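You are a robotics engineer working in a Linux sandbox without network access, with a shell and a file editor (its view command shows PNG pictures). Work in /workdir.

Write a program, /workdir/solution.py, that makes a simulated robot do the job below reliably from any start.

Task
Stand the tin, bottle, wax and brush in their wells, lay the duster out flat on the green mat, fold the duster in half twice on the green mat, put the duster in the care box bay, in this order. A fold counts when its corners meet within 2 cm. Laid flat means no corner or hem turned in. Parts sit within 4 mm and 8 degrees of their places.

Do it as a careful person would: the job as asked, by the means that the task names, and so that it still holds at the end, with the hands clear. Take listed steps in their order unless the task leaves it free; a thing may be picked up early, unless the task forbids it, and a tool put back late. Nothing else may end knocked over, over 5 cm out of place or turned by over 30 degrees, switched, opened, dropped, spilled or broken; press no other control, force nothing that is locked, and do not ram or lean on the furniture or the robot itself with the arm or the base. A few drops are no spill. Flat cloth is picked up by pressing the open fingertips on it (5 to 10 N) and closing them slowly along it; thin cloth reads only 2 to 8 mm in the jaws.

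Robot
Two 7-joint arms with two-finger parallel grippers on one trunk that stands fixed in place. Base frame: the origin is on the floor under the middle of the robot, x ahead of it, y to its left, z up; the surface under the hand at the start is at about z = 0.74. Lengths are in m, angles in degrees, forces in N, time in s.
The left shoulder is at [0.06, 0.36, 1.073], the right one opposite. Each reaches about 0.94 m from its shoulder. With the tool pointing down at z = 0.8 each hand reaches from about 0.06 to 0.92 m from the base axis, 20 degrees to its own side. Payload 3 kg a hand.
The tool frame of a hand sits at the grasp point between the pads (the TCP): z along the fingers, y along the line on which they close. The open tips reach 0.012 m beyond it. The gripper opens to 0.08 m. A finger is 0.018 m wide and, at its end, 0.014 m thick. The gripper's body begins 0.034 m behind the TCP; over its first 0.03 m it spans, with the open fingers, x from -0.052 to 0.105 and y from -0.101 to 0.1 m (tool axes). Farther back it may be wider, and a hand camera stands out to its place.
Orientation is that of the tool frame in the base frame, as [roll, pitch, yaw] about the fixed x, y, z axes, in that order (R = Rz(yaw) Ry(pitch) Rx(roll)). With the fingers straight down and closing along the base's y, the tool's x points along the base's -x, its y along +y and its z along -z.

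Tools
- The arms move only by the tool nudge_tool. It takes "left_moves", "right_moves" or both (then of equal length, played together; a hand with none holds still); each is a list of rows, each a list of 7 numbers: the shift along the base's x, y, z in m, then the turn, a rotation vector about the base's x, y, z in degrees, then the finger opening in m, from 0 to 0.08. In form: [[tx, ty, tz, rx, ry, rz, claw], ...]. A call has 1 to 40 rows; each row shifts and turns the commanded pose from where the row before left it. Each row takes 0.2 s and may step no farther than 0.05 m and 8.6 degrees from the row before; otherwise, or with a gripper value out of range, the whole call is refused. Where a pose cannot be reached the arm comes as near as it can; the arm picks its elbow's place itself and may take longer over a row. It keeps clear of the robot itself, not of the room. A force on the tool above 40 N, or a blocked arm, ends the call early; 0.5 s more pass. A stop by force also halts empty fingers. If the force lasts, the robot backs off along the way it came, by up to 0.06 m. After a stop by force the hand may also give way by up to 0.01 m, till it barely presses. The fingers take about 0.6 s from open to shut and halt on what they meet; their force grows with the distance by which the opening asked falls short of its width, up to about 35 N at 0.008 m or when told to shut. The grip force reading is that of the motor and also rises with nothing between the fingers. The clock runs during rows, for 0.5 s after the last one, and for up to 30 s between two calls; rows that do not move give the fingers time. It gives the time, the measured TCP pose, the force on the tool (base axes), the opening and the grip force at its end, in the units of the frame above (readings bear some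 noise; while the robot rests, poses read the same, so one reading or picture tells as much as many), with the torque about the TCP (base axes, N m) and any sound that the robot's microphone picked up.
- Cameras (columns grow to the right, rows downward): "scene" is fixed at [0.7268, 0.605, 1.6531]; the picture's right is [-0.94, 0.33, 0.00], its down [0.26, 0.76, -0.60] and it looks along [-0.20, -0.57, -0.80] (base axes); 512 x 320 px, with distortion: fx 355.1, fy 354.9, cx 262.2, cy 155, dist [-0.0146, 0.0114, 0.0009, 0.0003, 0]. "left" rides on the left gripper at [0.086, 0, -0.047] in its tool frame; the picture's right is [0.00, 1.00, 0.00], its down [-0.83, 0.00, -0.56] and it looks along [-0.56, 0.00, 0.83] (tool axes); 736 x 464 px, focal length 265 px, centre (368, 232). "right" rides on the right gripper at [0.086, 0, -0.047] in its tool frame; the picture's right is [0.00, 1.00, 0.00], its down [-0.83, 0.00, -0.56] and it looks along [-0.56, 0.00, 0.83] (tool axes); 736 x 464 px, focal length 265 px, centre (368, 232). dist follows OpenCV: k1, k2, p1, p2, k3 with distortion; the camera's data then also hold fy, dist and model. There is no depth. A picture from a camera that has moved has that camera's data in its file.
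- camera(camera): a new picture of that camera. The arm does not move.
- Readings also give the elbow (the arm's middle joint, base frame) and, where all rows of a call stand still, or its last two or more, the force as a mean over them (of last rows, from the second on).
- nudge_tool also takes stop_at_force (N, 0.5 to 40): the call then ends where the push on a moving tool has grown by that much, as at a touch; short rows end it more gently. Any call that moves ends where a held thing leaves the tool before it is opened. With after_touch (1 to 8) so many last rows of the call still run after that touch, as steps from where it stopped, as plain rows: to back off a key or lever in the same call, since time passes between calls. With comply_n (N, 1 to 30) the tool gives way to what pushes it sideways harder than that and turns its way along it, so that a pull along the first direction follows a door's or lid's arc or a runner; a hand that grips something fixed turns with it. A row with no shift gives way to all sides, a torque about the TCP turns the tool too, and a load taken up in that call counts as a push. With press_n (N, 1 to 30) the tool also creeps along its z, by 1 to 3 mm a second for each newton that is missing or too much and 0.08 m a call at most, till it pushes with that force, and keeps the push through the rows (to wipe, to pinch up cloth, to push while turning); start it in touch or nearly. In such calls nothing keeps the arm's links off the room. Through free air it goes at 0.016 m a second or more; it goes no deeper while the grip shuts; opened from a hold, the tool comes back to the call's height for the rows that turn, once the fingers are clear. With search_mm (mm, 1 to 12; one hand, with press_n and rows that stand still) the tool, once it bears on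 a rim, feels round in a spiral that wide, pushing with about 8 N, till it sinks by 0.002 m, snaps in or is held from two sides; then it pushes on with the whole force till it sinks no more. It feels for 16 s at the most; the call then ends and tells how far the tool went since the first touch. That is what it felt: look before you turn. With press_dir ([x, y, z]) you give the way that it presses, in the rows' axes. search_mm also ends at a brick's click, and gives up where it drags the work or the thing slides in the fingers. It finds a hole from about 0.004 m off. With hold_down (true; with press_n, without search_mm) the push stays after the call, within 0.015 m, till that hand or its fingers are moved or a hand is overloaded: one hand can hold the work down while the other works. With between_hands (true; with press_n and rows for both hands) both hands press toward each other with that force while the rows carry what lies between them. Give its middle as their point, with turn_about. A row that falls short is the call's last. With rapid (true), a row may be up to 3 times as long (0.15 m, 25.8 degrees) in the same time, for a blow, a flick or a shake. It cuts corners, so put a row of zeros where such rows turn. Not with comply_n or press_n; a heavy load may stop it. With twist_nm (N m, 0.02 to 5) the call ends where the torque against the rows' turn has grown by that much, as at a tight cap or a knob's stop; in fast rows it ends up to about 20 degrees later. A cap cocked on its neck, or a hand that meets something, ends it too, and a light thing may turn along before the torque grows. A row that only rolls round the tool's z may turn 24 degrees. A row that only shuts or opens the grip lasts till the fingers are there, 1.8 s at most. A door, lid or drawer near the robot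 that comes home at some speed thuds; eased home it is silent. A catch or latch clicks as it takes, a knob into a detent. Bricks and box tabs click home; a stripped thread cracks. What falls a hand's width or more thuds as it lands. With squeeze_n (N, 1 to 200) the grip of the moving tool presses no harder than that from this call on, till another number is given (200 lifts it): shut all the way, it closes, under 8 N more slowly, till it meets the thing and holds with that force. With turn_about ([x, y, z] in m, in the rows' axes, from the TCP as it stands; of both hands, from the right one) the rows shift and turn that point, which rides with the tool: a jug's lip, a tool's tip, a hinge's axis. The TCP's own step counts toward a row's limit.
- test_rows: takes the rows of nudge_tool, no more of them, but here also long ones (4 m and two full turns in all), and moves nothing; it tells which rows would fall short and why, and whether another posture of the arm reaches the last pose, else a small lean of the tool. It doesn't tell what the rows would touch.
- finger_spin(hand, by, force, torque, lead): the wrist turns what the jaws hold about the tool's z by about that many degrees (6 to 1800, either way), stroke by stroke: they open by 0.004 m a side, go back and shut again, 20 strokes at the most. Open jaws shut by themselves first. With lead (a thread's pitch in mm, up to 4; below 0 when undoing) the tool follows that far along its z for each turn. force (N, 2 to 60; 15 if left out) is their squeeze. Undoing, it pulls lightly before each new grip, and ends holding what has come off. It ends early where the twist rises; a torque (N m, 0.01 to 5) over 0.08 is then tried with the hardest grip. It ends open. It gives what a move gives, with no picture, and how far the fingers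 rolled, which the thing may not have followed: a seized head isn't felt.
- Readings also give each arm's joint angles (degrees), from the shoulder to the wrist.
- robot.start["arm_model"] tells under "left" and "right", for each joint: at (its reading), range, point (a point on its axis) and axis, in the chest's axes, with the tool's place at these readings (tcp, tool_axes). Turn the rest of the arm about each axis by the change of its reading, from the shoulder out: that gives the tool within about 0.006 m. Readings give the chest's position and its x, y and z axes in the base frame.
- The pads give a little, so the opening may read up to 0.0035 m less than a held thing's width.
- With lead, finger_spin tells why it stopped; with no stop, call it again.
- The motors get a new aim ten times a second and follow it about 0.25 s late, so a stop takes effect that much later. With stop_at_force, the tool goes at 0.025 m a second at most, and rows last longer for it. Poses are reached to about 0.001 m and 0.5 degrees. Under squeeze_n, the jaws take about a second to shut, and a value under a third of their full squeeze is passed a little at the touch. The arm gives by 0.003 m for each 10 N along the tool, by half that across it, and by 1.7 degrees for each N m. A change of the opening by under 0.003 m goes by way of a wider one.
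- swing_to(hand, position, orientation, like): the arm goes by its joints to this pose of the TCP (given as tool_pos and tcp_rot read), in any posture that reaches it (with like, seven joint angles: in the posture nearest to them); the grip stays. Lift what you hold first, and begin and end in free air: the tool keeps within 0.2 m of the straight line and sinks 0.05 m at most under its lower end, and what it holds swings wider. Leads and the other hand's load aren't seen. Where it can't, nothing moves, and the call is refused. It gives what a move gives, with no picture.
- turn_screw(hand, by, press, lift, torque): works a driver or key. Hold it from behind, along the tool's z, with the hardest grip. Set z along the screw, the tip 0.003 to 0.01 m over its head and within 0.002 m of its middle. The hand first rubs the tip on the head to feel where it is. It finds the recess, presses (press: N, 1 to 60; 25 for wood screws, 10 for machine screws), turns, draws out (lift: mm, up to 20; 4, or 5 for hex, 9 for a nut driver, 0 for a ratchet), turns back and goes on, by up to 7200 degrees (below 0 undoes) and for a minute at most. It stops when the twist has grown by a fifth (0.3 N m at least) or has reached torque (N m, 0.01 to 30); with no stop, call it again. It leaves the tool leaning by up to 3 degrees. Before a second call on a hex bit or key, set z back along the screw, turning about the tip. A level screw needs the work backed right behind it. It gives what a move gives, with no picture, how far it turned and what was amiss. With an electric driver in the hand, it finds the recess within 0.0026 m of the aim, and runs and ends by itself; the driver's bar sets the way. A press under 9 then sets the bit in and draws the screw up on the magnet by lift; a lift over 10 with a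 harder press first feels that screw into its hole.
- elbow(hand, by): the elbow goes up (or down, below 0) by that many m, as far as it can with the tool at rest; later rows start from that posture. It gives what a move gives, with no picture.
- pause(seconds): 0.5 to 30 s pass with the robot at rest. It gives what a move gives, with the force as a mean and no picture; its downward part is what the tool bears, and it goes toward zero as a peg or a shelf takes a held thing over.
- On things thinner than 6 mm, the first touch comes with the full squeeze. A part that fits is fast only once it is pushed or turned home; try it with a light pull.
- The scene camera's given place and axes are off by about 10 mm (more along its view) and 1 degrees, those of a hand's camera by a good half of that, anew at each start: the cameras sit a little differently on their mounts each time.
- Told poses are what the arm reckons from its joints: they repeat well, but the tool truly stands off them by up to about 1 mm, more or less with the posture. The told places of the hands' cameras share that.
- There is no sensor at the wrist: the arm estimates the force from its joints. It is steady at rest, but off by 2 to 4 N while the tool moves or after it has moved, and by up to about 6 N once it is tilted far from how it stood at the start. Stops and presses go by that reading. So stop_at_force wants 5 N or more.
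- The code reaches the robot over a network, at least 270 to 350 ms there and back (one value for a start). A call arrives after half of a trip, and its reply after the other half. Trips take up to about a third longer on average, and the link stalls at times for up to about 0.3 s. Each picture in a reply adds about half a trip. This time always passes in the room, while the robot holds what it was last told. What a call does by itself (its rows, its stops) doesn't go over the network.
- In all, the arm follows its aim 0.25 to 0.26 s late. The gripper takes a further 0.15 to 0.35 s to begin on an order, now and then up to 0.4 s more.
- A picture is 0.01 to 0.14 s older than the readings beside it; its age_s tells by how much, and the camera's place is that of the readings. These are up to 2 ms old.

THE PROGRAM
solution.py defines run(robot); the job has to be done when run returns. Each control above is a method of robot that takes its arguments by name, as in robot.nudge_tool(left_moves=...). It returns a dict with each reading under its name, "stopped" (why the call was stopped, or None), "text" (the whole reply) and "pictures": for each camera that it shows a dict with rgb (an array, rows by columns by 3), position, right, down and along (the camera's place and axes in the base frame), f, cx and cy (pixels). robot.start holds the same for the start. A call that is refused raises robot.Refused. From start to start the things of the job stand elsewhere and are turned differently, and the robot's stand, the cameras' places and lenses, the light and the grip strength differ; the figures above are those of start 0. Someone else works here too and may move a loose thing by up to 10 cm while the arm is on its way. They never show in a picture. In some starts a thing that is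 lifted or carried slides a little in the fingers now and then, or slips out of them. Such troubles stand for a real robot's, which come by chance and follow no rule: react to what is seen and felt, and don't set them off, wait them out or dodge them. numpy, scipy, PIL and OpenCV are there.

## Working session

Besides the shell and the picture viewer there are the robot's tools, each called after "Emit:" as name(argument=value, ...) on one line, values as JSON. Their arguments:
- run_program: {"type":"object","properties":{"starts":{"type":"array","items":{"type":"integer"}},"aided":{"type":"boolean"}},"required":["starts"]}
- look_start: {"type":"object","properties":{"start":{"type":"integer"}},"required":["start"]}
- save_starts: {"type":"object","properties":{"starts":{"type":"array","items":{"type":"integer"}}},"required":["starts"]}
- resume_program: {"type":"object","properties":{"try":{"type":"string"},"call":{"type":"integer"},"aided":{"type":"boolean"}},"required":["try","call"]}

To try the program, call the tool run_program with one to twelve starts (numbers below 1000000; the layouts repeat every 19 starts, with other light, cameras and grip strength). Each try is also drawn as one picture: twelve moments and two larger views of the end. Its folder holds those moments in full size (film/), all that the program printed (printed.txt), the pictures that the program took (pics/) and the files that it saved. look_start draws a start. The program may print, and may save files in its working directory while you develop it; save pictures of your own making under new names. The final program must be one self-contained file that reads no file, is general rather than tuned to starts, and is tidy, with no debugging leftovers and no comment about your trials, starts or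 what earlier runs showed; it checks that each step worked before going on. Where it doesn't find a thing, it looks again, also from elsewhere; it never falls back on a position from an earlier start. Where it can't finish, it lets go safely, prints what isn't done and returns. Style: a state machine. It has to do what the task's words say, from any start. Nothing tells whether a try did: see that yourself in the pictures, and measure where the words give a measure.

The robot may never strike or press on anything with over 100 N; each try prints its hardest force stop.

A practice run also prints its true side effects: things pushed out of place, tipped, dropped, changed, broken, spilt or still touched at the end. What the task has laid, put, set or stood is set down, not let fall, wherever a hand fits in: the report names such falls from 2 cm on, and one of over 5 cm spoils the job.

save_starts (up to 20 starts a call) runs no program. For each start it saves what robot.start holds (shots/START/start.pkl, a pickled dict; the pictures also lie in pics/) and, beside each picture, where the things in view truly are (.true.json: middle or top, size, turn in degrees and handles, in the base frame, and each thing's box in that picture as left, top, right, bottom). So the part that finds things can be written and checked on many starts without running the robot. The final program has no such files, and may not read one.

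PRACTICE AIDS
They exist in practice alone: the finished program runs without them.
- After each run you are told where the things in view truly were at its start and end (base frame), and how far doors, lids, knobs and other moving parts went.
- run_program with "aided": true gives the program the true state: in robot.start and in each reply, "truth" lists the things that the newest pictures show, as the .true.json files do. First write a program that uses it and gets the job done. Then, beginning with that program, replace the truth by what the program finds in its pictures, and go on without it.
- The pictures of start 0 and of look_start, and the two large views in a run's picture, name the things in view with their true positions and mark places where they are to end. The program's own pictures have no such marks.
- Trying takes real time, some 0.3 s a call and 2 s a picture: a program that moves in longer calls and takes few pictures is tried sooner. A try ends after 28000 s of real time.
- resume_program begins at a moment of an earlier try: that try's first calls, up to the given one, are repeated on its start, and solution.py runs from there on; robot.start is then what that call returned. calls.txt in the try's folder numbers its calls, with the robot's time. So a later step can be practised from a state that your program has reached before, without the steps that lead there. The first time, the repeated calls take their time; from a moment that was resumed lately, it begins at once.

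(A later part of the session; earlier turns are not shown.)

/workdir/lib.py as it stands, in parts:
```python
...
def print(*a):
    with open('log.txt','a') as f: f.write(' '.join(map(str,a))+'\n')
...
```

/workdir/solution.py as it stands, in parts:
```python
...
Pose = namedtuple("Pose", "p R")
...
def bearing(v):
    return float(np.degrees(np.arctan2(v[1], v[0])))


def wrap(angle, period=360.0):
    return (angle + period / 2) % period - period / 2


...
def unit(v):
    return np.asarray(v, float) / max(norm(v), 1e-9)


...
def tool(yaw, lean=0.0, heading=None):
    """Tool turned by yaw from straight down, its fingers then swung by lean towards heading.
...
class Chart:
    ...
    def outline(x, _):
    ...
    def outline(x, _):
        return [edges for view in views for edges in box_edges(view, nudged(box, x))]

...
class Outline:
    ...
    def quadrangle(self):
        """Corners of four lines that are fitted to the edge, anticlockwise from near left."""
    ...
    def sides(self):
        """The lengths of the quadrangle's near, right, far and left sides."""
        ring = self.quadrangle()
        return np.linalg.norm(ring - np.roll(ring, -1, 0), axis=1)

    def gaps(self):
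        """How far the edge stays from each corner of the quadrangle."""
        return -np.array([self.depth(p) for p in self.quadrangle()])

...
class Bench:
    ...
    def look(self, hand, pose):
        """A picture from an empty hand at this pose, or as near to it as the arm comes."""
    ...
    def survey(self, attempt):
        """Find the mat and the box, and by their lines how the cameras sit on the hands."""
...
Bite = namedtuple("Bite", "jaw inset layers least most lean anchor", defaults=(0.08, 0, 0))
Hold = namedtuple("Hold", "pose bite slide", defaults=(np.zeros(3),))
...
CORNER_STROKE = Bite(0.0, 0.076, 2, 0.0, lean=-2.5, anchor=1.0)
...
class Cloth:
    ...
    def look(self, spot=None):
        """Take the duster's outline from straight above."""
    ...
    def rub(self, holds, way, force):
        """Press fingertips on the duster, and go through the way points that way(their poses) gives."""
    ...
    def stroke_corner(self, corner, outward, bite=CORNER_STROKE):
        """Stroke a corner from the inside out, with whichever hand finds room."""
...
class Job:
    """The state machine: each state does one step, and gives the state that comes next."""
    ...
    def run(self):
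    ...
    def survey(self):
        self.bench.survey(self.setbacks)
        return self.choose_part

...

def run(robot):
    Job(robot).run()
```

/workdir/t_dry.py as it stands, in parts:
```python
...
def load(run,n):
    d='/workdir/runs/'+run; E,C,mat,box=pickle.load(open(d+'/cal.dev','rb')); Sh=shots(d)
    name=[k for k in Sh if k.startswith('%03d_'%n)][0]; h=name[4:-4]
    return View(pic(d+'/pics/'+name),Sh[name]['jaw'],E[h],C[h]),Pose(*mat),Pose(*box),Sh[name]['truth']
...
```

View /workdir/v/m.png

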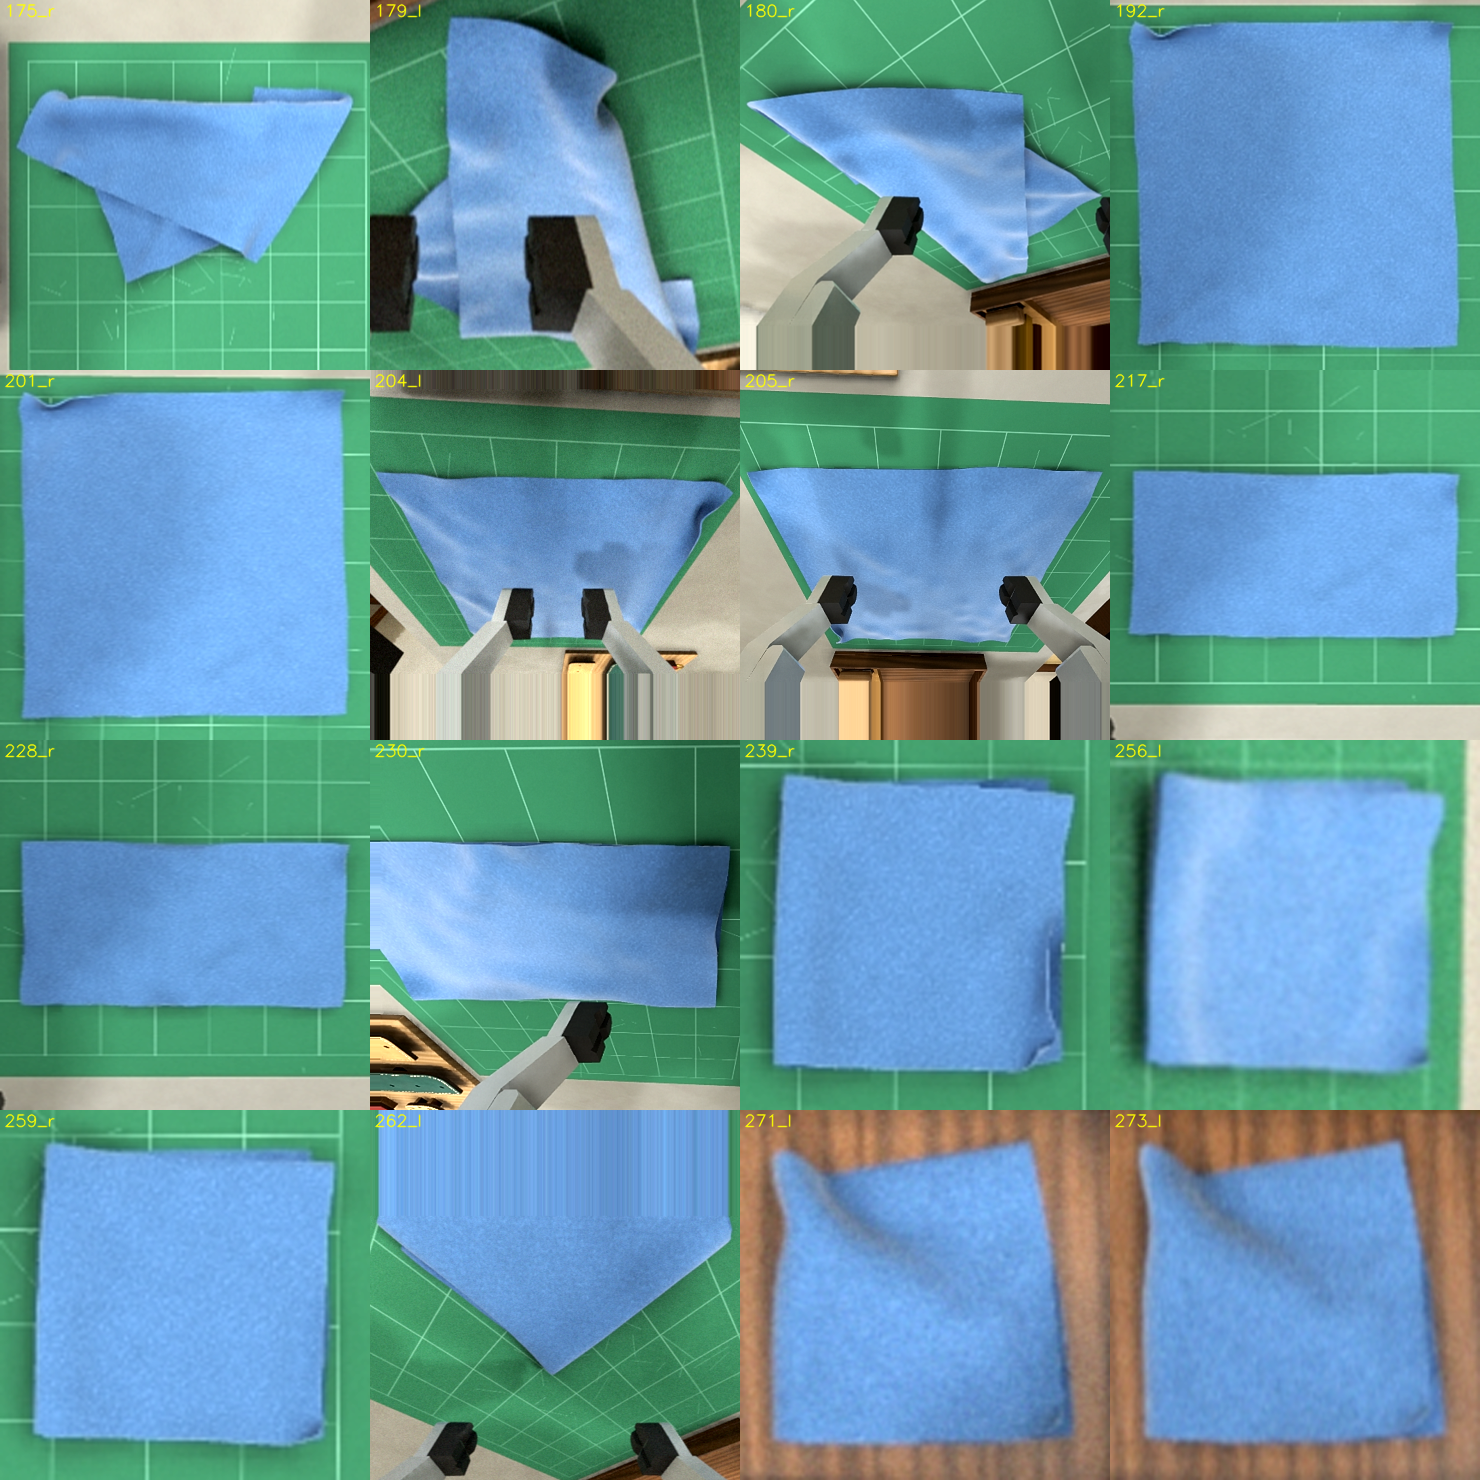

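```bash
cd /workdir && sed -n 1010,1272p solution.py; tail -32 runs/081_start194/calls.txt; cat mkfinal.py; cat ev81.py | head -40
```

```text
            cost = (sum(norm(b.p - a.p) for a, b in zip(way, way[1:])) + 20 * (z - CARRY_Z)
                    + 300 * max(0, 0.006 - gap) + 30 * max(0, 0.013 - gap)
                    + 10 * self.on_duster(cloud[:, :len(load)]))
            if cost < best[0] and all(within_reach(hand, p) for p in poses):
                best = (cost, way + [end])
        return best[1]


# ------------------------------------------------------------------ the duster's outline

SQUARE = 0.298
# `arms` point from the corner along its two edges, `runs` tell how far these go on straight.
Corner = namedtuple("Corner", "p angle arms runs blunt")


def left_of(v):
    return np.cross(UP, v)


def crossing(a, u, b, v):
    """Where the level line through a along u meets the one through b along v."""
    return a + u * ((b - a) @ left_of(v)) / (u @ left_of(v))


class Outline:
    """The edge of the duster as a camera sees it on the table: points, anticlockwise.

    `rumples` is the area well inside the edge over which the shading changes sharply.
    """

    GAP = 0.0015

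    def __init__(self, view, middle, half):
        chart = Chart(middle, half, 0.001)
        blue, seen = chart.draw(view, view.blueness())
        contours = cv2.findContours(np.uint8((blue > 0) & seen), cv2.RETR_EXTERNAL,
                                    cv2.CHAIN_APPROX_NONE)[0]
        contour = max(contours, key=cv2.contourArea, default=None)
        self.area = 0 if contour is None else cv2.contourArea(contour) * chart.cell ** 2
        if self.area < 0.0004:
            raise Setback("the duster is not in sight")
        pixels = contour[::-1 if cv2.contourArea(contour, True) > 0 else 1, 0]
        cut = ~ndimage.binary_erosion(seen, iterations=3)[pixels[:, 1], pixels[:, 0]]
        ring = ndimage.gaussian_filter1d(chart.place(pixels), 1.2, axis=0, mode="wrap")
        length = np.r_[0, np.cumsum(np.linalg.norm(np.diff(ring, axis=0), axis=1))]
        at = np.arange(0, length[-1], self.GAP)
        self.points = np.stack([np.interp(at, length, c) for c in ring.T], 1)
        self.true = np.interp(at, length, cut) == 0
        self.whole, self.eye = self.true.all(), view.eye.p
        inside = cv2.drawContours(np.zeros(blue.shape, np.uint8), [contour], 0, 1, cv2.FILLED)
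        shade = cv2.GaussianBlur(chart.draw(view, np.log(view.image.sum(2) + 12))[0], (0, 0), 1.5)
        slopes = np.hypot(*np.gradient(shade))[cv2.distanceTransform(inside, cv2.DIST_L2, 3) > 22]
        self.rumples = (slopes > 0.02).sum() * chart.cell ** 2
        moments = cv2.moments(contour)
        self.middle = chart.place(np.array([moments["m10"], moments["m01"]]) / moments["m00"])

    def corners(self):
        """The places where the edge turns outwards by more than 50 degrees, in their order."""
        ahead, behind = (np.roll(self.points, k, 0) - self.points for k in (-14, 14))
        angles = np.degrees(np.arctan2(np.cross(ahead, behind)[:, 2], (ahead * behind).sum(1))) % 360
        angles = angles + 1e-6 * np.arange(len(angles))
        tips = (angles == ndimage.minimum_filter1d(angles, 25, mode="wrap")) & (angles < 130)
        return [self._corner(k) for k in np.nonzero(tips & self.true)[0]]

    def _corner(self, k):
        tip, lines = self.points[k], []
        for way in (1, -1):
            arm = self.points[(k + way * np.arange(5, 215)) % len(self.points)]
            for end in range(12, len(arm)):
                chord = arm[end] - arm[0]
                if abs((arm[:end] - arm[0]) @ left_of(unit(chord))).max() > 0.003 + 0.015 * norm(chord):
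                    break
            start = arm[:min(40, max(12, end - 5))]
            along = np.linalg.svd(start - start.mean(0), full_matrices=False)[2][0]
            along *= np.sign(along @ (arm[11] - arm[0]))
            lines.append((start.mean(0), along, norm(arm[end] - tip)))
        (a, u, _), (b, v, _) = lines
        angle = (bearing(v) - bearing(u)) % 360
        p = crossing(a, u, b, v) if 60 < angle < 120 else tip
        return Corner(p, angle, (u, v), (lines[0][2], lines[1][2]), norm(p - tip))

    def tips(self):
        """The points of the edge that stand out farthest in some direction."""
        hull = cv2.approxPolyDP(cv2.convexHull(np.float32(self.points[:, :2])), 0.008, True)[:, 0]
        return [self.nearest(at_height(p, self.middle[2])) for p in hull]

    def depth(self, p):
        """How far inside the edge a point lies."""
        return cv2.pointPolygonTest(np.float32(self.points[:, :2] * 1000), tuple(1000 * p[:2]), True) / 1000

    def nearest(self, p):
        return self.points[np.argmin(np.linalg.norm(self.points - p, axis=1))]

    def jut(self, tip):
        """From the mean of the edge round a tip to the tip: the longer, the sharper it is."""
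        k = np.argmin(np.linalg.norm(self.points - tip, axis=1))
        return self.points[k] - self.points[np.arange(k - 30, k + 31) % len(self.points)].mean(0)

    def quadrangle(self):
        """Corners of four lines that are fitted to the edge, anticlockwise from near left."""
        ring = np.c_[cv2.boxPoints(cv2.minAreaRect(np.float32(self.points[:, :2]))), self.points[:4, 2]]
        ring = ring[np.argsort([(bearing(p - ring.mean(0)) - 90) % 360 for p in ring])]
        sides = []
        for a, b in zip(ring, np.roll(ring, -1, 0)):
            along, across = unit(b - a), left_of(unit(b - a))
            s, t = (self.points - a) @ along, (self.points - a) @ across
            own = (abs(s - norm(b - a) / 2) < norm(b - a) / 2 - 0.015) & (t < 0.03)
            slope, offset = np.polyfit(s[own], t[own], 1) if own.sum() > 10 else (0, 0)
            sides.append((a + offset * across, unit(along + slope * across)))
        return np.array([crossing(*sides[k - 1], *sides[k]) for k in range(4)])

    def sides(self):
        """The lengths of the quadrangle's near, right, far and left sides."""
        ring = self.quadrangle()
        return np.linalg.norm(ring - np.roll(ring, -1, 0), axis=1)

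    def gaps(self):
        """How far the edge stays from each corner of the quadrangle."""
        return -np.array([self.depth(p) for p in self.quadrangle()])

    def skew(self):
        """How far the quadrangle's far side is sheared to the left of its near one."""
        ring = self.quadrangle()
        return (norm(ring[1] - ring[3]) - norm(ring[0] - ring[2])) / np.sqrt(2)

    def shift_to(self, other, spot, shift=np.zeros(3), radius=0.045):
        """How far the edge near a spot has to move to lie on that of another outline."""
        near = self.points[np.linalg.norm((self.points - spot)[:, :2], axis=1) < radius]
        edge = other.points[other.true]
        if len(near) == 0 or len(edge) == 0:
            return shift, np.inf
        tree = cKDTree(edge)
        for _ in range(30):
            distance, nearest = tree.query(near + shift)
            weights = 1 / (1 + (distance / max(2 * np.median(distance), 0.002)) ** 2) ** 2
            shift = shift + np.average(edge[nearest] - near - shift, 0, weights)
        return at_height(shift, 0), np.median(distance)

    def correction(self, close, spot):
        """How far the edge near a spot is from where this outline has it, told by a closer one.

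        An edge that stands up from the table shows in different places from the two cameras.
        """
        if norm((self.nearest(spot) - spot)[:2]) > 0.04:
            return np.zeros(3)
        shift, misfit = self.shift_to(close, spot)
        slant, close_slant = (at_height(spot - o.eye, 0) / (o.eye - spot)[2] for o in (self, close))
        apart = close_slant - slant
        height = np.clip(shift @ apart / (apart @ apart + 0.02), 0, 0.03)
        if misfit > 0.008 or norm(shift - height * apart) > 0.022:
            raise Setback("the duster is not where it was")
        return shift - height * close_slant


def is_square(corner, slack=12):
    return abs(corner.angle - 90) < slack and min(corner.runs) > 0.035 and corner.blunt < 0.008


# ------------------------------------------------------------------ looking round

SEEN, SEATED, PROUD = 0.27, 0.2, 0.0035
SUNK = {name: part.sunk(WELL_DEPTH) for name, part in PARTS.items()}
STANDING, LEVEL = [0.002, 0.002, 0.001, 0.2, 0.2, 0.4], [0.002, 0.002, 1e-5, 0.001, 0.001, 0.4]
ASIDE = [(0, 0, 0), (0.06, 0.08, -0.03), (0.02, -0.1, 0), (0, 0.12, 0.02), (0.08, -0.05, -0.05)]


class Bench:
    """What the cameras have told of the things on the table."""

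    def __init__(self, robot, arms):
        self.robot, self.arms = robot, arms
        self.errors = {h: np.zeros(6) for h in HANDS}
        self.casts = dict.fromkeys(HANDS)
        self.mat = self.box = None
        self.parts, self.seated = {}, set()
        self.duster = cKDTree([(0, 0)])

    def picture(self, hand):
        picture = self.robot.camera(camera=hand)["pictures"][hand]
        return View(picture, self.arms.width(hand), self.errors[hand], self.casts[hand])

    def look(self, hand, pose):
        """A picture from an empty hand at this pose, or as near to it as the arm comes."""
        self.arms.park(OTHER[hand])
        way = self.arms.overhead(**{hand: pose})
        stopped = self.arms.feel(way[0], {**way[1], hand + "_jaw": 0.08}, way[2], still(hand))
        if stopped:
            raise Setback(stopped)
        return self.picture(hand)

    def survey(self, attempt):
        """Find the mat and the box, and by their lines how the cameras sit on the hands."""
        aside = np.array(ASIDE[attempt % len(ASIDE)])
        if attempt == 0:
            pictures = self.robot.start["pictures"]
        else:
            self.arms.park(*HANDS)
            pictures = {c: self.robot.camera(camera=c)["pictures"][c] for c in (*HANDS, "scene")}
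        views = {h: [View(pictures[h], self.arms.width(h))] for h in HANDS}
        score, mat = find_mat([View(pictures["scene"]), *views["left"], *views["right"]])
        spot = aside + (mat.p if score > 0.4 else BENCH_MIDDLE)
        for offset, *angles in (((-0.03, 0.12, 0), 90, 25, 0.36), ((-0.09, 0, 0), 180, 0, 0.4)):
            views["right"].append(self.look("right", eye_pose(spot + offset, *angles)))
        score, box = find_box(views["left"] + views["right"])
        spot = aside + (box.p if score > 0.3 else BENCH_MIDDLE + [0, 0.2, 0])
        for offset, *angles in (((-0.1, -0.08, 0), -90, 25, 0.34), ((-0.14, -0.03, 0), 180, 0, 0.38)):
            views["left"].append(self.look("left", eye_pose(spot + offset, *angles)))
        both = views["left"] + views["right"]
        (mat_score, mat), (box_score, box) = find_mat(both), find_box(both)
        if mat_score < 0.5 or box_score < 0.3:
            raise Setback("the mat or the box is not in sight")
        mat, box, errors, share = calibrate(views, mat, box)
        if share < 0.55:
            raise Setback("the outlines of the mat and the box are not clear")
        self.mat, self.box, self.errors = mat, box, errors
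        self.casts = {h: views[h][-1].cast for h in HANDS}
        views = {h: [view.corrected(errors[h]) for view in views[h]] for h in HANDS}
        self.note_parts(views["left"][1:] + views["right"][2:])

    def overview(self, attempt):
        """Look over the table from above, and bring the places of the things up to date."""
        spot = self.box.p + [-0.13, -0.08, 0] + ASIDE[attempt % len(ASIDE)]
        view = self.look("left", eye_pose(spot, 180, 0, 0.42))
        box, share = fit_box([view], self.box, LEVEL, (7, 4, 2))
        if share < 0.4:
            self.survey(attempt + 1)
        else:
            self.move_box(level_pose(*box.p[:2], bearing(box.R[:, 0])))
            self.note_parts([view])

    def move_box(self, box):
        self.box = box
        self.parts.update({name: well_pose(box, name) for name in self.seated})

    def note_parts(self, views):
        chart = Chart(at_height(self.mat.p, TABLE_Z + 0.015), 0.36, 0.005)
        self.duster = cKDTree(np.vstack([
            chart.points[chart.merge(views, lambda v: v.blueness()) > 0.03][:, :2], (0, 0)]))
        for name, part in PARTS.items():
            in_well = self.in_well(name, views)
            if name in self.seated and in_well > SEATED:
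                continue
            pose, sure = self.parts.pop(name, None), 0
            if pose is not None and name not in self.seated:
                pose, sure = part.fit(views, pose, SLIDING, (4, 2))
            if sure < part.sure:
                pose, sure = find_part(part, views, self.box, (self.mat.p + self.box.p) / 2, 0.48)
            self.seated.discard(name)
            if in_well > max(SEATED, sure - 0.1):
                self.parts[name] = well_pose(self.box, name)
                self.seated.add(name)
            elif sure > SEEN:
                self.parts[name] = pose

    def in_well(self, name, views):
        """How sure it is that the part stands in its well."""
        well = well_pose(self.box, name)
        pose, sure = SUNK[name].fit(views, well, SLIDING / 4, (4, 2))
        return sure if norm(pose.p - well.p) < 0.004 else 0.0


# ------------------------------------------------------------------ standing a part in its well

199 562.6 s nudge_tool
200 564.6 s nudge_tool
201 569.3 s nudge_tool
202 571.4 s nudge_tool
203 574.8 s nudge_tool
204 576.9 s nudge_tool
205 582.1 s nudge_tool
206 584.2 s nudge_tool
207 587.9 s nudge_tool
208 590.0 s nudge_tool
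209 594.7 s nudge_tool
210 596.7 s nudge_tool
211 600.0 s nudge_tool
212 605.0 s nudge_tool
213 605.4 s camera
214 610.4 s nudge_tool
215 615.4 s nudge_tool
216 615.8 s camera
217 620.7 s nudge_tool
218 625.6 s nudge_tool
219 625.9 s camera
220 628.5 s nudge_tool
221 641.8 s nudge_tool
222 643.5 s nudge_tool
223 648.8 s nudge_tool
224 655.2 s nudge_tool
225 656.8 s nudge_tool
226 663.9 s nudge_tool
227 664.2 s camera
228 666.5 s nudge_tool
229 666.9 s camera
230 671.8 s nudge_tool
import re
text=''.join(open(f'/workdir/src/{n}.py').read() for n in 'a_head b_arms c_view d_bench d_parts e_plan f_outline g_seat h_cloth i_job'.split())
text=''.join(l for l in text.splitlines(True) if not l.rstrip().endswith('# DEV'))
open('/workdir/solution.py','w').write(text)
import numpy as np
R={190:([[0.621,0.16,0.758],[0.619,0.157,0.753],[0.623,0.153,0.75],[0.622,0.157,0.747]],(0.692,0.244,-90),[(0.828,0.324),(0.828,0.261),(0.83,0.212),(0.83,0.16)]),
191:([[0.562,0.132,0.758],[0.56,0.134,0.747],[0.559,0.132,0.752],[0.564,0.129,0.755]],(0.64,0.195,-90),[(0.778,0.274),(0.776,0.211),(0.777,0.161),(0.776,0.11)]),
192:([[0.564,0.112,0.761],[0.563,0.108,0.747],[0.564,0.107,0.748],[0.566,0.107,0.751]],(0.627,0.196,-89),[(0.763,0.279),(0.765,0.216),(0.766,0.165),(0.764,0.114)]),
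194:([[0.527,0.159,0.747],[0.528,0.163,0.749],[0.527,0.159,0.756],[0.533,0.17,0.768]],(0.591,0.245,-90),[(0.729,0.326),(0.728,0.262),(0.727,0.211),(0.728,0.159)]),
195:([[0.632,0.111,0.759],[0.631,0.114,0.759],[0.632,0.111,0.747],[0.631,0.114,0.755]],(0.695,0.192,-91),[(0.834,0.27),(0.83,0.207),(0.831,0.157),(0.828,0.105)]),
196:([[0.471,0.111,0.758],[0.474,0.109,0.747],[0.473,0.106,0.749],[0.473,0.108,0.753]],(0.541,0.196,-90),[(0.678,0.277),(0.677,0.214),(0.676,0.162),(0.678,0.111)]),
199:([[0.619,-0.022,0.763],[0.618,-0.029,0.752],[0.617,-0.03,0.748],[0.615,-0.028,0.747]],(0.695,0.049,-90),[(0.832,0.127),(0.832,0.063),(0.831,0.013),(0.833,-0.037)]),
200:([[0.676,-0.02,0.761],[0.68,-0.023,0.747],[0.68,-0.025,0.752],[0.676,-0.026,0.753]],(0.741,0.045,-90),[(0.877,0.126),(0.878,0.062),(0.877,0.011),(0.878,-0.041)]),
202:([[0.568,0.116,0.762],[0.568,0.112,0.757],[0.569,0.116,0.75],[0.569,0.12,0.747]],(0.642,0.195,-90),[(0.778,0.274),(0.778,0.211),(0.78,0.16),(0.779,0.11)]),
204:([[0.661,0.123,0.748],[0.659,0.126,0.747],[0.665,0.127,0.765],[0.661,0.122,0.75]],(0.741,0.195,-90),[(0.879,0.274),(0.877,0.213),(0.879,0.162),(0.879,0.109)]),
206:([[0.616,0.018,0.763],[0.612,0.014,0.75],[0.611,0.015,0.749],[0.61,0.017,0.747]],(0.692,0.095,-90),[(0.829,0.173),(0.829,0.111),(0.83,0.06),(0.83,0.008)]),
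208:([[0.455,0.077,0.758],[0.46,0.074,0.747],[0.461,0.069,0.753],[0.458,0.073,0.756]],(0.541,0.145,-90),[(0.677,0.225),(0.679,0.163),(0.679,0.11),(0.679,0.059)])}
def ev(R):
  for s,(c,(bx,by,a),P) in R.items():
    c=np.array(c)*1e3; D=c[:,None]-c; t=np.radians(a+90); M=np.array([[np.cos(t),-np.sin(t)],[np.sin(t),np.cos(t)]])
    W=[np.array([bx,by])+M@(0.1375,y) for y in (0.0805,0.017,-0.034,-0.0851)]
    print(s,'corners 3D %.0f xy %.0f'%(np.linalg.norm(D,axis=2).max(),np.linalg.norm(D[...,:2],axis=2).max()),'parts off',[round(float(np.linalg.norm(w-p))*1e3,1) for w,p in zip(W,P)])
if __name__=='__main__': ev(R)
```

```bash
cd /workdir && cp src/final_v1.py solution.py && python3 - <<'EOF'
t=open('solution.py').read()
t=t.replace('''def run(robot):
    Job(robot).run()''','''def run(robot):
    job = Job(robot)
    job.bench.survey(5)
    cloth = job.cloth
    cloth.look()
    _, loose, _, closed = cloth.outline.quadrangle()
    cloth.stroke_corner(loose, unit(loose - closed), CORNER_STROKE._replace(layers=4))
    cloth.look()
    print(cloth.outline.sides(), cloth.outline.gaps())
''')
open('solution.py','w').write(t)
EOF
tail -12 solution.py
```

```text
def run(robot):
    job = Job(robot)
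    job.bench.survey(5)
    cloth = job.cloth
    cloth.look()
    _, loose, _, closed = cloth.outline.quadrangle()
    cloth.stroke_corner(loose, unit(loose - closed), CORNER_STROKE._replace(layers=4))
    cloth.look()
    print(cloth.outline.sides(), cloth.outline.gaps())
```

Emit:
resume_program(try="081_start194", call=219)

```text
start 194: the program ran to its end; ended at 696 s after 23 calls; force stops 0; side effects: none; picture: runs/082_start194/film.png
truly, at the start (base frame, m): dubbin tin middle [0.39, 0.327, 0.754], turned -102.0 degrees; oil bottle middle [0.54, 0.419, 0.779], turned -92.0 degrees; wax block middle [0.44, 0.245, 0.757], turned 98.0 degrees; horsehair brush middle [0.589, 0.079, 0.757], turned -108.0 degrees; duster middle [0.55, -0.101, 0.761], its own corners [[0.49, -0.003, 0.741], [0.542, -0.099, 0.741], [0.671, -0.155, 0.748], [0.484, -0.101, 0.741]], 22% lying open; green mat top [0.578, -0.08, 0.74], turned -90.0 degrees; care box bay top [0.591, 0.245, 0.746], turned -90.0 degrees; wooden care box middle [0.628, 0.245, 0.753], turned -90.0 degrees; pocket panel middle [0.668, -0.395, 0.759], turned -90.0 degrees; order box lid flap middle [0.598, 0.587, 0.741], turned to 0.0 degrees (shut 90.0, open 0.0); flap panel middle [0.758, -0.395, 0.759], turned -90.0 degrees; ring tab middle [0.863, -0.317, 0.759], turned -90.0 degrees; panel rest middle [0.773, -0.395, 0.748], turned -90.0 degrees
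truly, at the end (base frame, m): dubbin tin middle [0.729, 0.326, 0.76], turned -100.0 degrees; oil bottle middle [0.728, 0.262, 0.785], turned -94.0 degrees; wax block middle [0.727, 0.211, 0.763], turned 90.0 degrees; horsehair brush middle [0.728, 0.159, 0.763], turned -90.0 degrees; duster middle [0.515, -0.173, 0.745], its own corners [[0.446, -0.238, 0.741], [0.444, -0.237, 0.742], [0.443, -0.247, 0.743], [0.446, -0.24, 0.759]], 27% lying open; green mat top [0.578, -0.08, 0.74], turned -90.0 degrees; care box bay top [0.591, 0.245, 0.746], turned -90.0 degrees; order box right lid wing middle [0.489, 0.688, 0.741], turned to 0.0 degrees (shut 90.0, open 0.0); order box lid flap middle [0.598, 0.587, 0.741], turned to 0.0 degrees (shut 90.0, open 0.0); order box lid middle [0.598, 0.691, 0.741], turned to 0.0 degrees (shut 90.0, open 0.0); order box left lid wing middle [0.707, 0.688, 0.741], turned to 0.0 degrees (shut 90.0, open 0.0)
truly, parts that move: order box lid flap turns from 90 (shut) to 0 (open) degrees: 0 at the start, 0 to 0 on the way, 0 at the end; order box right lid wing turns from 90 (shut) to 0 (open) degrees: 0 at the start, 0 to 0 on the way, 0 at the end; order box lid turns from 90 (shut) to 0 (open) degrees: 0 at the start, 0 to 0 on the way, 0 at the end; order box back wall turns from 90 (shut) to 0 (open) degrees: -0 at the start, -0 to -0 on the way, -0 at the end; order box left lid wing turns from 90 (shut) to 0 (open) degrees: 0 at the start, 0 to 0 on the way, 0 at the end; order box left back ear turns from 90 (shut) to 0 (open) degrees: 0 at the start, 0 to 0 on the way, 0 at the end; order box right back ear turns from 90 (shut) to 0 (open) degrees: 0 at the start, 0 to 0 on the way, 0 at the end; order box right side turns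 from 90 (shut) to 0 (open) degrees: 0 at the start, 0 to 0 on the way, 0 at the end
[0.15144836 0.15185254 0.15056799 0.14987695] [0.00332155 0.00304702 0.00641427 0.00183822]
```

```bash
cd /workdir && cp src/final_v1.py solution.py && ls runs/082_start194/pics/*.png | xargs -n1 basename | tr '\n' ' '; python3 - <<'EOF'
import cv2,glob,numpy as np
fs=sorted(glob.glob('runs/082_start194/pics/*_right.png'))[-4:]
ims=[]
for f in fs:
    im=cv2.imread(f); b=im.astype(float)
    m=(b[...,0]>1.12*b[...,1])&(b[...,0]>1.3*b[...,2])&(b[...,0]>45)
    k,lab,st,_=cv2.connectedComponentsWithStats(m.astype(np.uint8)); x,y,w,h,_=st[1+np.argmax(st[1:,4])]
    s=max(w,h)//2+12
    c=cv2.getRectSubPix(im,(int(2*s),int(2*s)),(float(x+w/2),float(y+h/2))); c=cv2.resize(c,(370,370),interpolation=cv2.INTER_CUBIC)
    c=np.clip((c.astype(float)-20)*1.5,0,255).astype(np.uint8)
    cv2.putText(c,f.split('/')[-1][:5],(4,16),0,0.55,(0,255,255),1,cv2.LINE_AA); ims.append(c)
cv2.imwrite('v/m.png',np.hstack(ims))
EOF
```

```text
263_left.png 265_left.png 266_right.png 267_scene.png 269_right.png 271_right.png 275_left.png 277_left.png 281_right.png 287_right.png 
```

View /workdir/v/m.png

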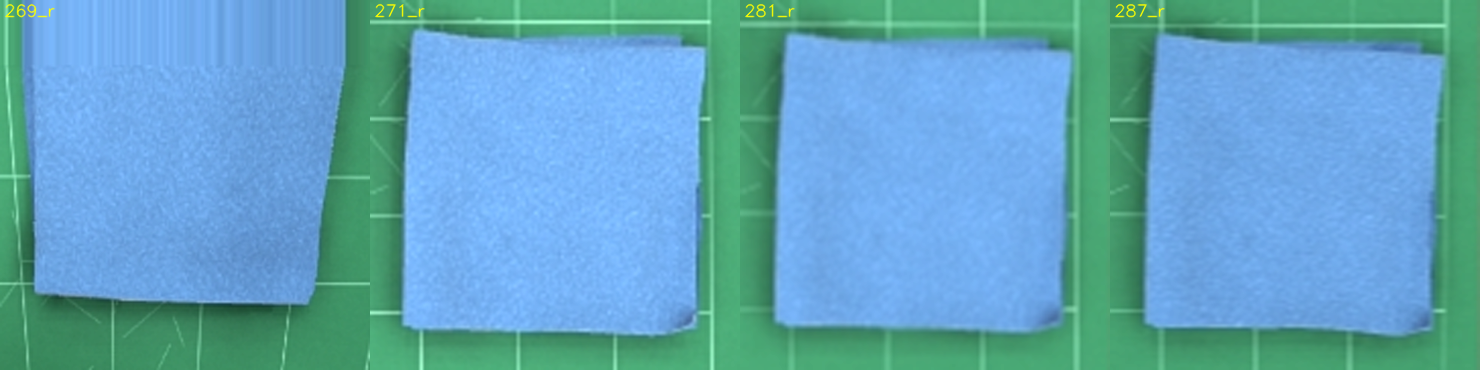

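```bash
cd /workdir && cp src/final_v1.py solution.py && python3 - <<'EOF'
t=open('solution.py').read()
t=t.replace('''def run(robot):
    Job(robot).run()''','''def run(robot):
    job = Job(robot)
    cloth, arms = job.cloth, job.arms
    job.bench.survey(5)
    def show(label):
        cloth.look()
        r = robot.camera(camera="right")
        print(label, [{k: v for k, v in t.items() if "corner" in k} for t in r["truth"] if "duster" in str(t.get("name", t))][:1])
    show("before")
    _, loose, _, closed = cloth.outline.quadrangle()
    out = unit(loose - closed)
    hold = Hold(Pose(loose - 0.012 * out, tool(wrap(bearing(out), 180))), Bite(0.0, 0.0, 4, 0.0))
    cloth.rub({"right": hold}, lambda low: [{"right": None, "rows": 25}], 12)
    show("pressed")
    cloth.stroke_corner(loose, out, CORNER_STROKE._replace(layers=4))
    show("stroked")
''')
open('solution.py','w').write(t)
EOF
python3 -c "
import json,glob
f=glob.glob('shots/*/pics/*.true.json')[0]; d=json.load(open(f)); print(type(d)); print([x for x in (d if isinstance(d,list) else d.get('things',d)) if 'duster' in str(x)])"
```

```text
<class 'dict'>
[{'name': 'duster', 'centre': [0.62, -0.273, 0.759], 'corners': [[0.706, -0.378, 0.741], [0.618, -0.164, 0.755], [0.566, -0.225, 0.741], [0.625, -0.372, 0.755]], 'top_z': 0.797, 'own_corners': [[0.615, -0.166, 0.741], [0.624, -0.263, 0.741], [0.706, -0.378, 0.741], [0.566, -0.225, 0.741]], 'lies_open': 0.2, 'box': [300, 202, 400, 272]}]
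```

Emit:
resume_program(try="081_start194", call=219, aided=true)

```text
start 194: the program ran to its end; ended at 722 s after 32 calls; force stops 0; side effects: none; picture: runs/083_start194/film.png
truly, at the start (base frame, m): dubbin tin middle [0.39, 0.327, 0.754], turned -102.0 degrees; oil bottle middle [0.54, 0.419, 0.779], turned -92.0 degrees; wax block middle [0.44, 0.245, 0.757], turned 98.0 degrees; horsehair brush middle [0.589, 0.079, 0.757], turned -108.0 degrees; duster middle [0.55, -0.101, 0.761], its own corners [[0.49, -0.003, 0.741], [0.542, -0.099, 0.741], [0.671, -0.155, 0.748], [0.484, -0.101, 0.741]], 22% lying open; green mat top [0.578, -0.08, 0.74], turned -90.0 degrees; care box bay top [0.591, 0.245, 0.746], turned -90.0 degrees; wooden care box middle [0.628, 0.245, 0.753], turned -90.0 degrees; pocket panel middle [0.668, -0.395, 0.759], turned -90.0 degrees; order box lid flap middle [0.598, 0.587, 0.741], turned to 0.0 degrees (shut 90.0, open 0.0); flap panel middle [0.758, -0.395, 0.759], turned -90.0 degrees; ring tab middle [0.863, -0.317, 0.759], turned -90.0 degrees; panel rest middle [0.773, -0.395, 0.748], turned -90.0 degrees
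truly, at the end (base frame, m): dubbin tin middle [0.729, 0.326, 0.76], turned -100.0 degrees; oil bottle middle [0.728, 0.262, 0.785], turned -94.0 degrees; wax block middle [0.727, 0.211, 0.763], turned 90.0 degrees; horsehair brush middle [0.728, 0.159, 0.763], turned -90.0 degrees; duster middle [0.515, -0.172, 0.744], its own corners [[0.447, -0.238, 0.741], [0.445, -0.236, 0.742], [0.444, -0.246, 0.743], [0.446, -0.24, 0.759]], 27% lying open; green mat top [0.578, -0.08, 0.74], turned -90.0 degrees; care box bay top [0.591, 0.245, 0.746], turned -90.0 degrees; order box right lid wing middle [0.489, 0.688, 0.741], turned to 0.0 degrees (shut 90.0, open 0.0); order box lid flap middle [0.598, 0.587, 0.741], turned to 0.0 degrees (shut 90.0, open 0.0); order box lid middle [0.598, 0.691, 0.741], turned to 0.0 degrees (shut 90.0, open 0.0); order box left lid wing middle [0.707, 0.688, 0.741], turned to 0.0 degrees (shut 90.0, open 0.0)
truly, parts that move: order box lid flap turns from 90 (shut) to 0 (open) degrees: 0 at the start, 0 to 0 on the way, 0 at the end; order box right lid wing turns from 90 (shut) to 0 (open) degrees: 0 at the start, 0 to 0 on the way, 0 at the end; order box lid turns from 90 (shut) to 0 (open) degrees: 0 at the start, 0 to 0 on the way, 0 at the end; order box right back ear turns from 90 (shut) to 0 (open) degrees: 0 at the start, 0 to 0 on the way, 0 at the end; order box back wall turns from 90 (shut) to 0 (open) degrees: -0 at the start, -0 to -0 on the way, -0 at the end; order box left lid wing turns from 90 (shut) to 0 (open) degrees: 0 at the start, 0 to 0 on the way, 0 at the end; order box right side turns from 90 (shut) to 0 (open) degrees: 0 at the start, 0 to 0 on the way, 0 at the end
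before [{'corners': [[0.585, -0.247, 0.752], [0.594, -0.101, 0.754], [0.447, -0.096, 0.753], [0.445, -0.246, 0.743]], 'own_corners': [[0.448, -0.238, 0.741], [0.445, -0.236, 0.742], [0.445, -0.246, 0.743], [0.448, -0.237, 0.76]]}]
pressed [{'corners': [[0.585, -0.247, 0.752], [0.594, -0.101, 0.754], [0.447, -0.096, 0.753], [0.444, -0.246, 0.743]], 'own_corners': [[0.448, -0.238, 0.741], [0.445, -0.236, 0.742], [0.444, -0.246, 0.743], [0.448, -0.237, 0.759]]}]
stroked [{'corners': [[0.585, -0.248, 0.751], [0.594, -0.102, 0.754], [0.447, -0.097, 0.752], [0.444, -0.246, 0.743]], 'own_corners': [[0.447, -0.238, 0.741], [0.445, -0.236, 0.742], [0.444, -0.246, 0.743], [0.446, -0.24, 0.759]]}]
```

```bash
cd /workdir && cp src/final_v1.py solution.py && cmp solution.py runs/081_start190/solution.py && echo identical && python3 lint.py
```

```text
identical
comment? 385 """A square grid over a level plane; rows run along x and columns along y."""
comment? 1021 # `arms` point from the corner along its two edges, `runs` tell how far these go on straight.
comment? 1415 # widths between which they are all held, unbunched.  A scoop leans so that its outer finger runs on
```

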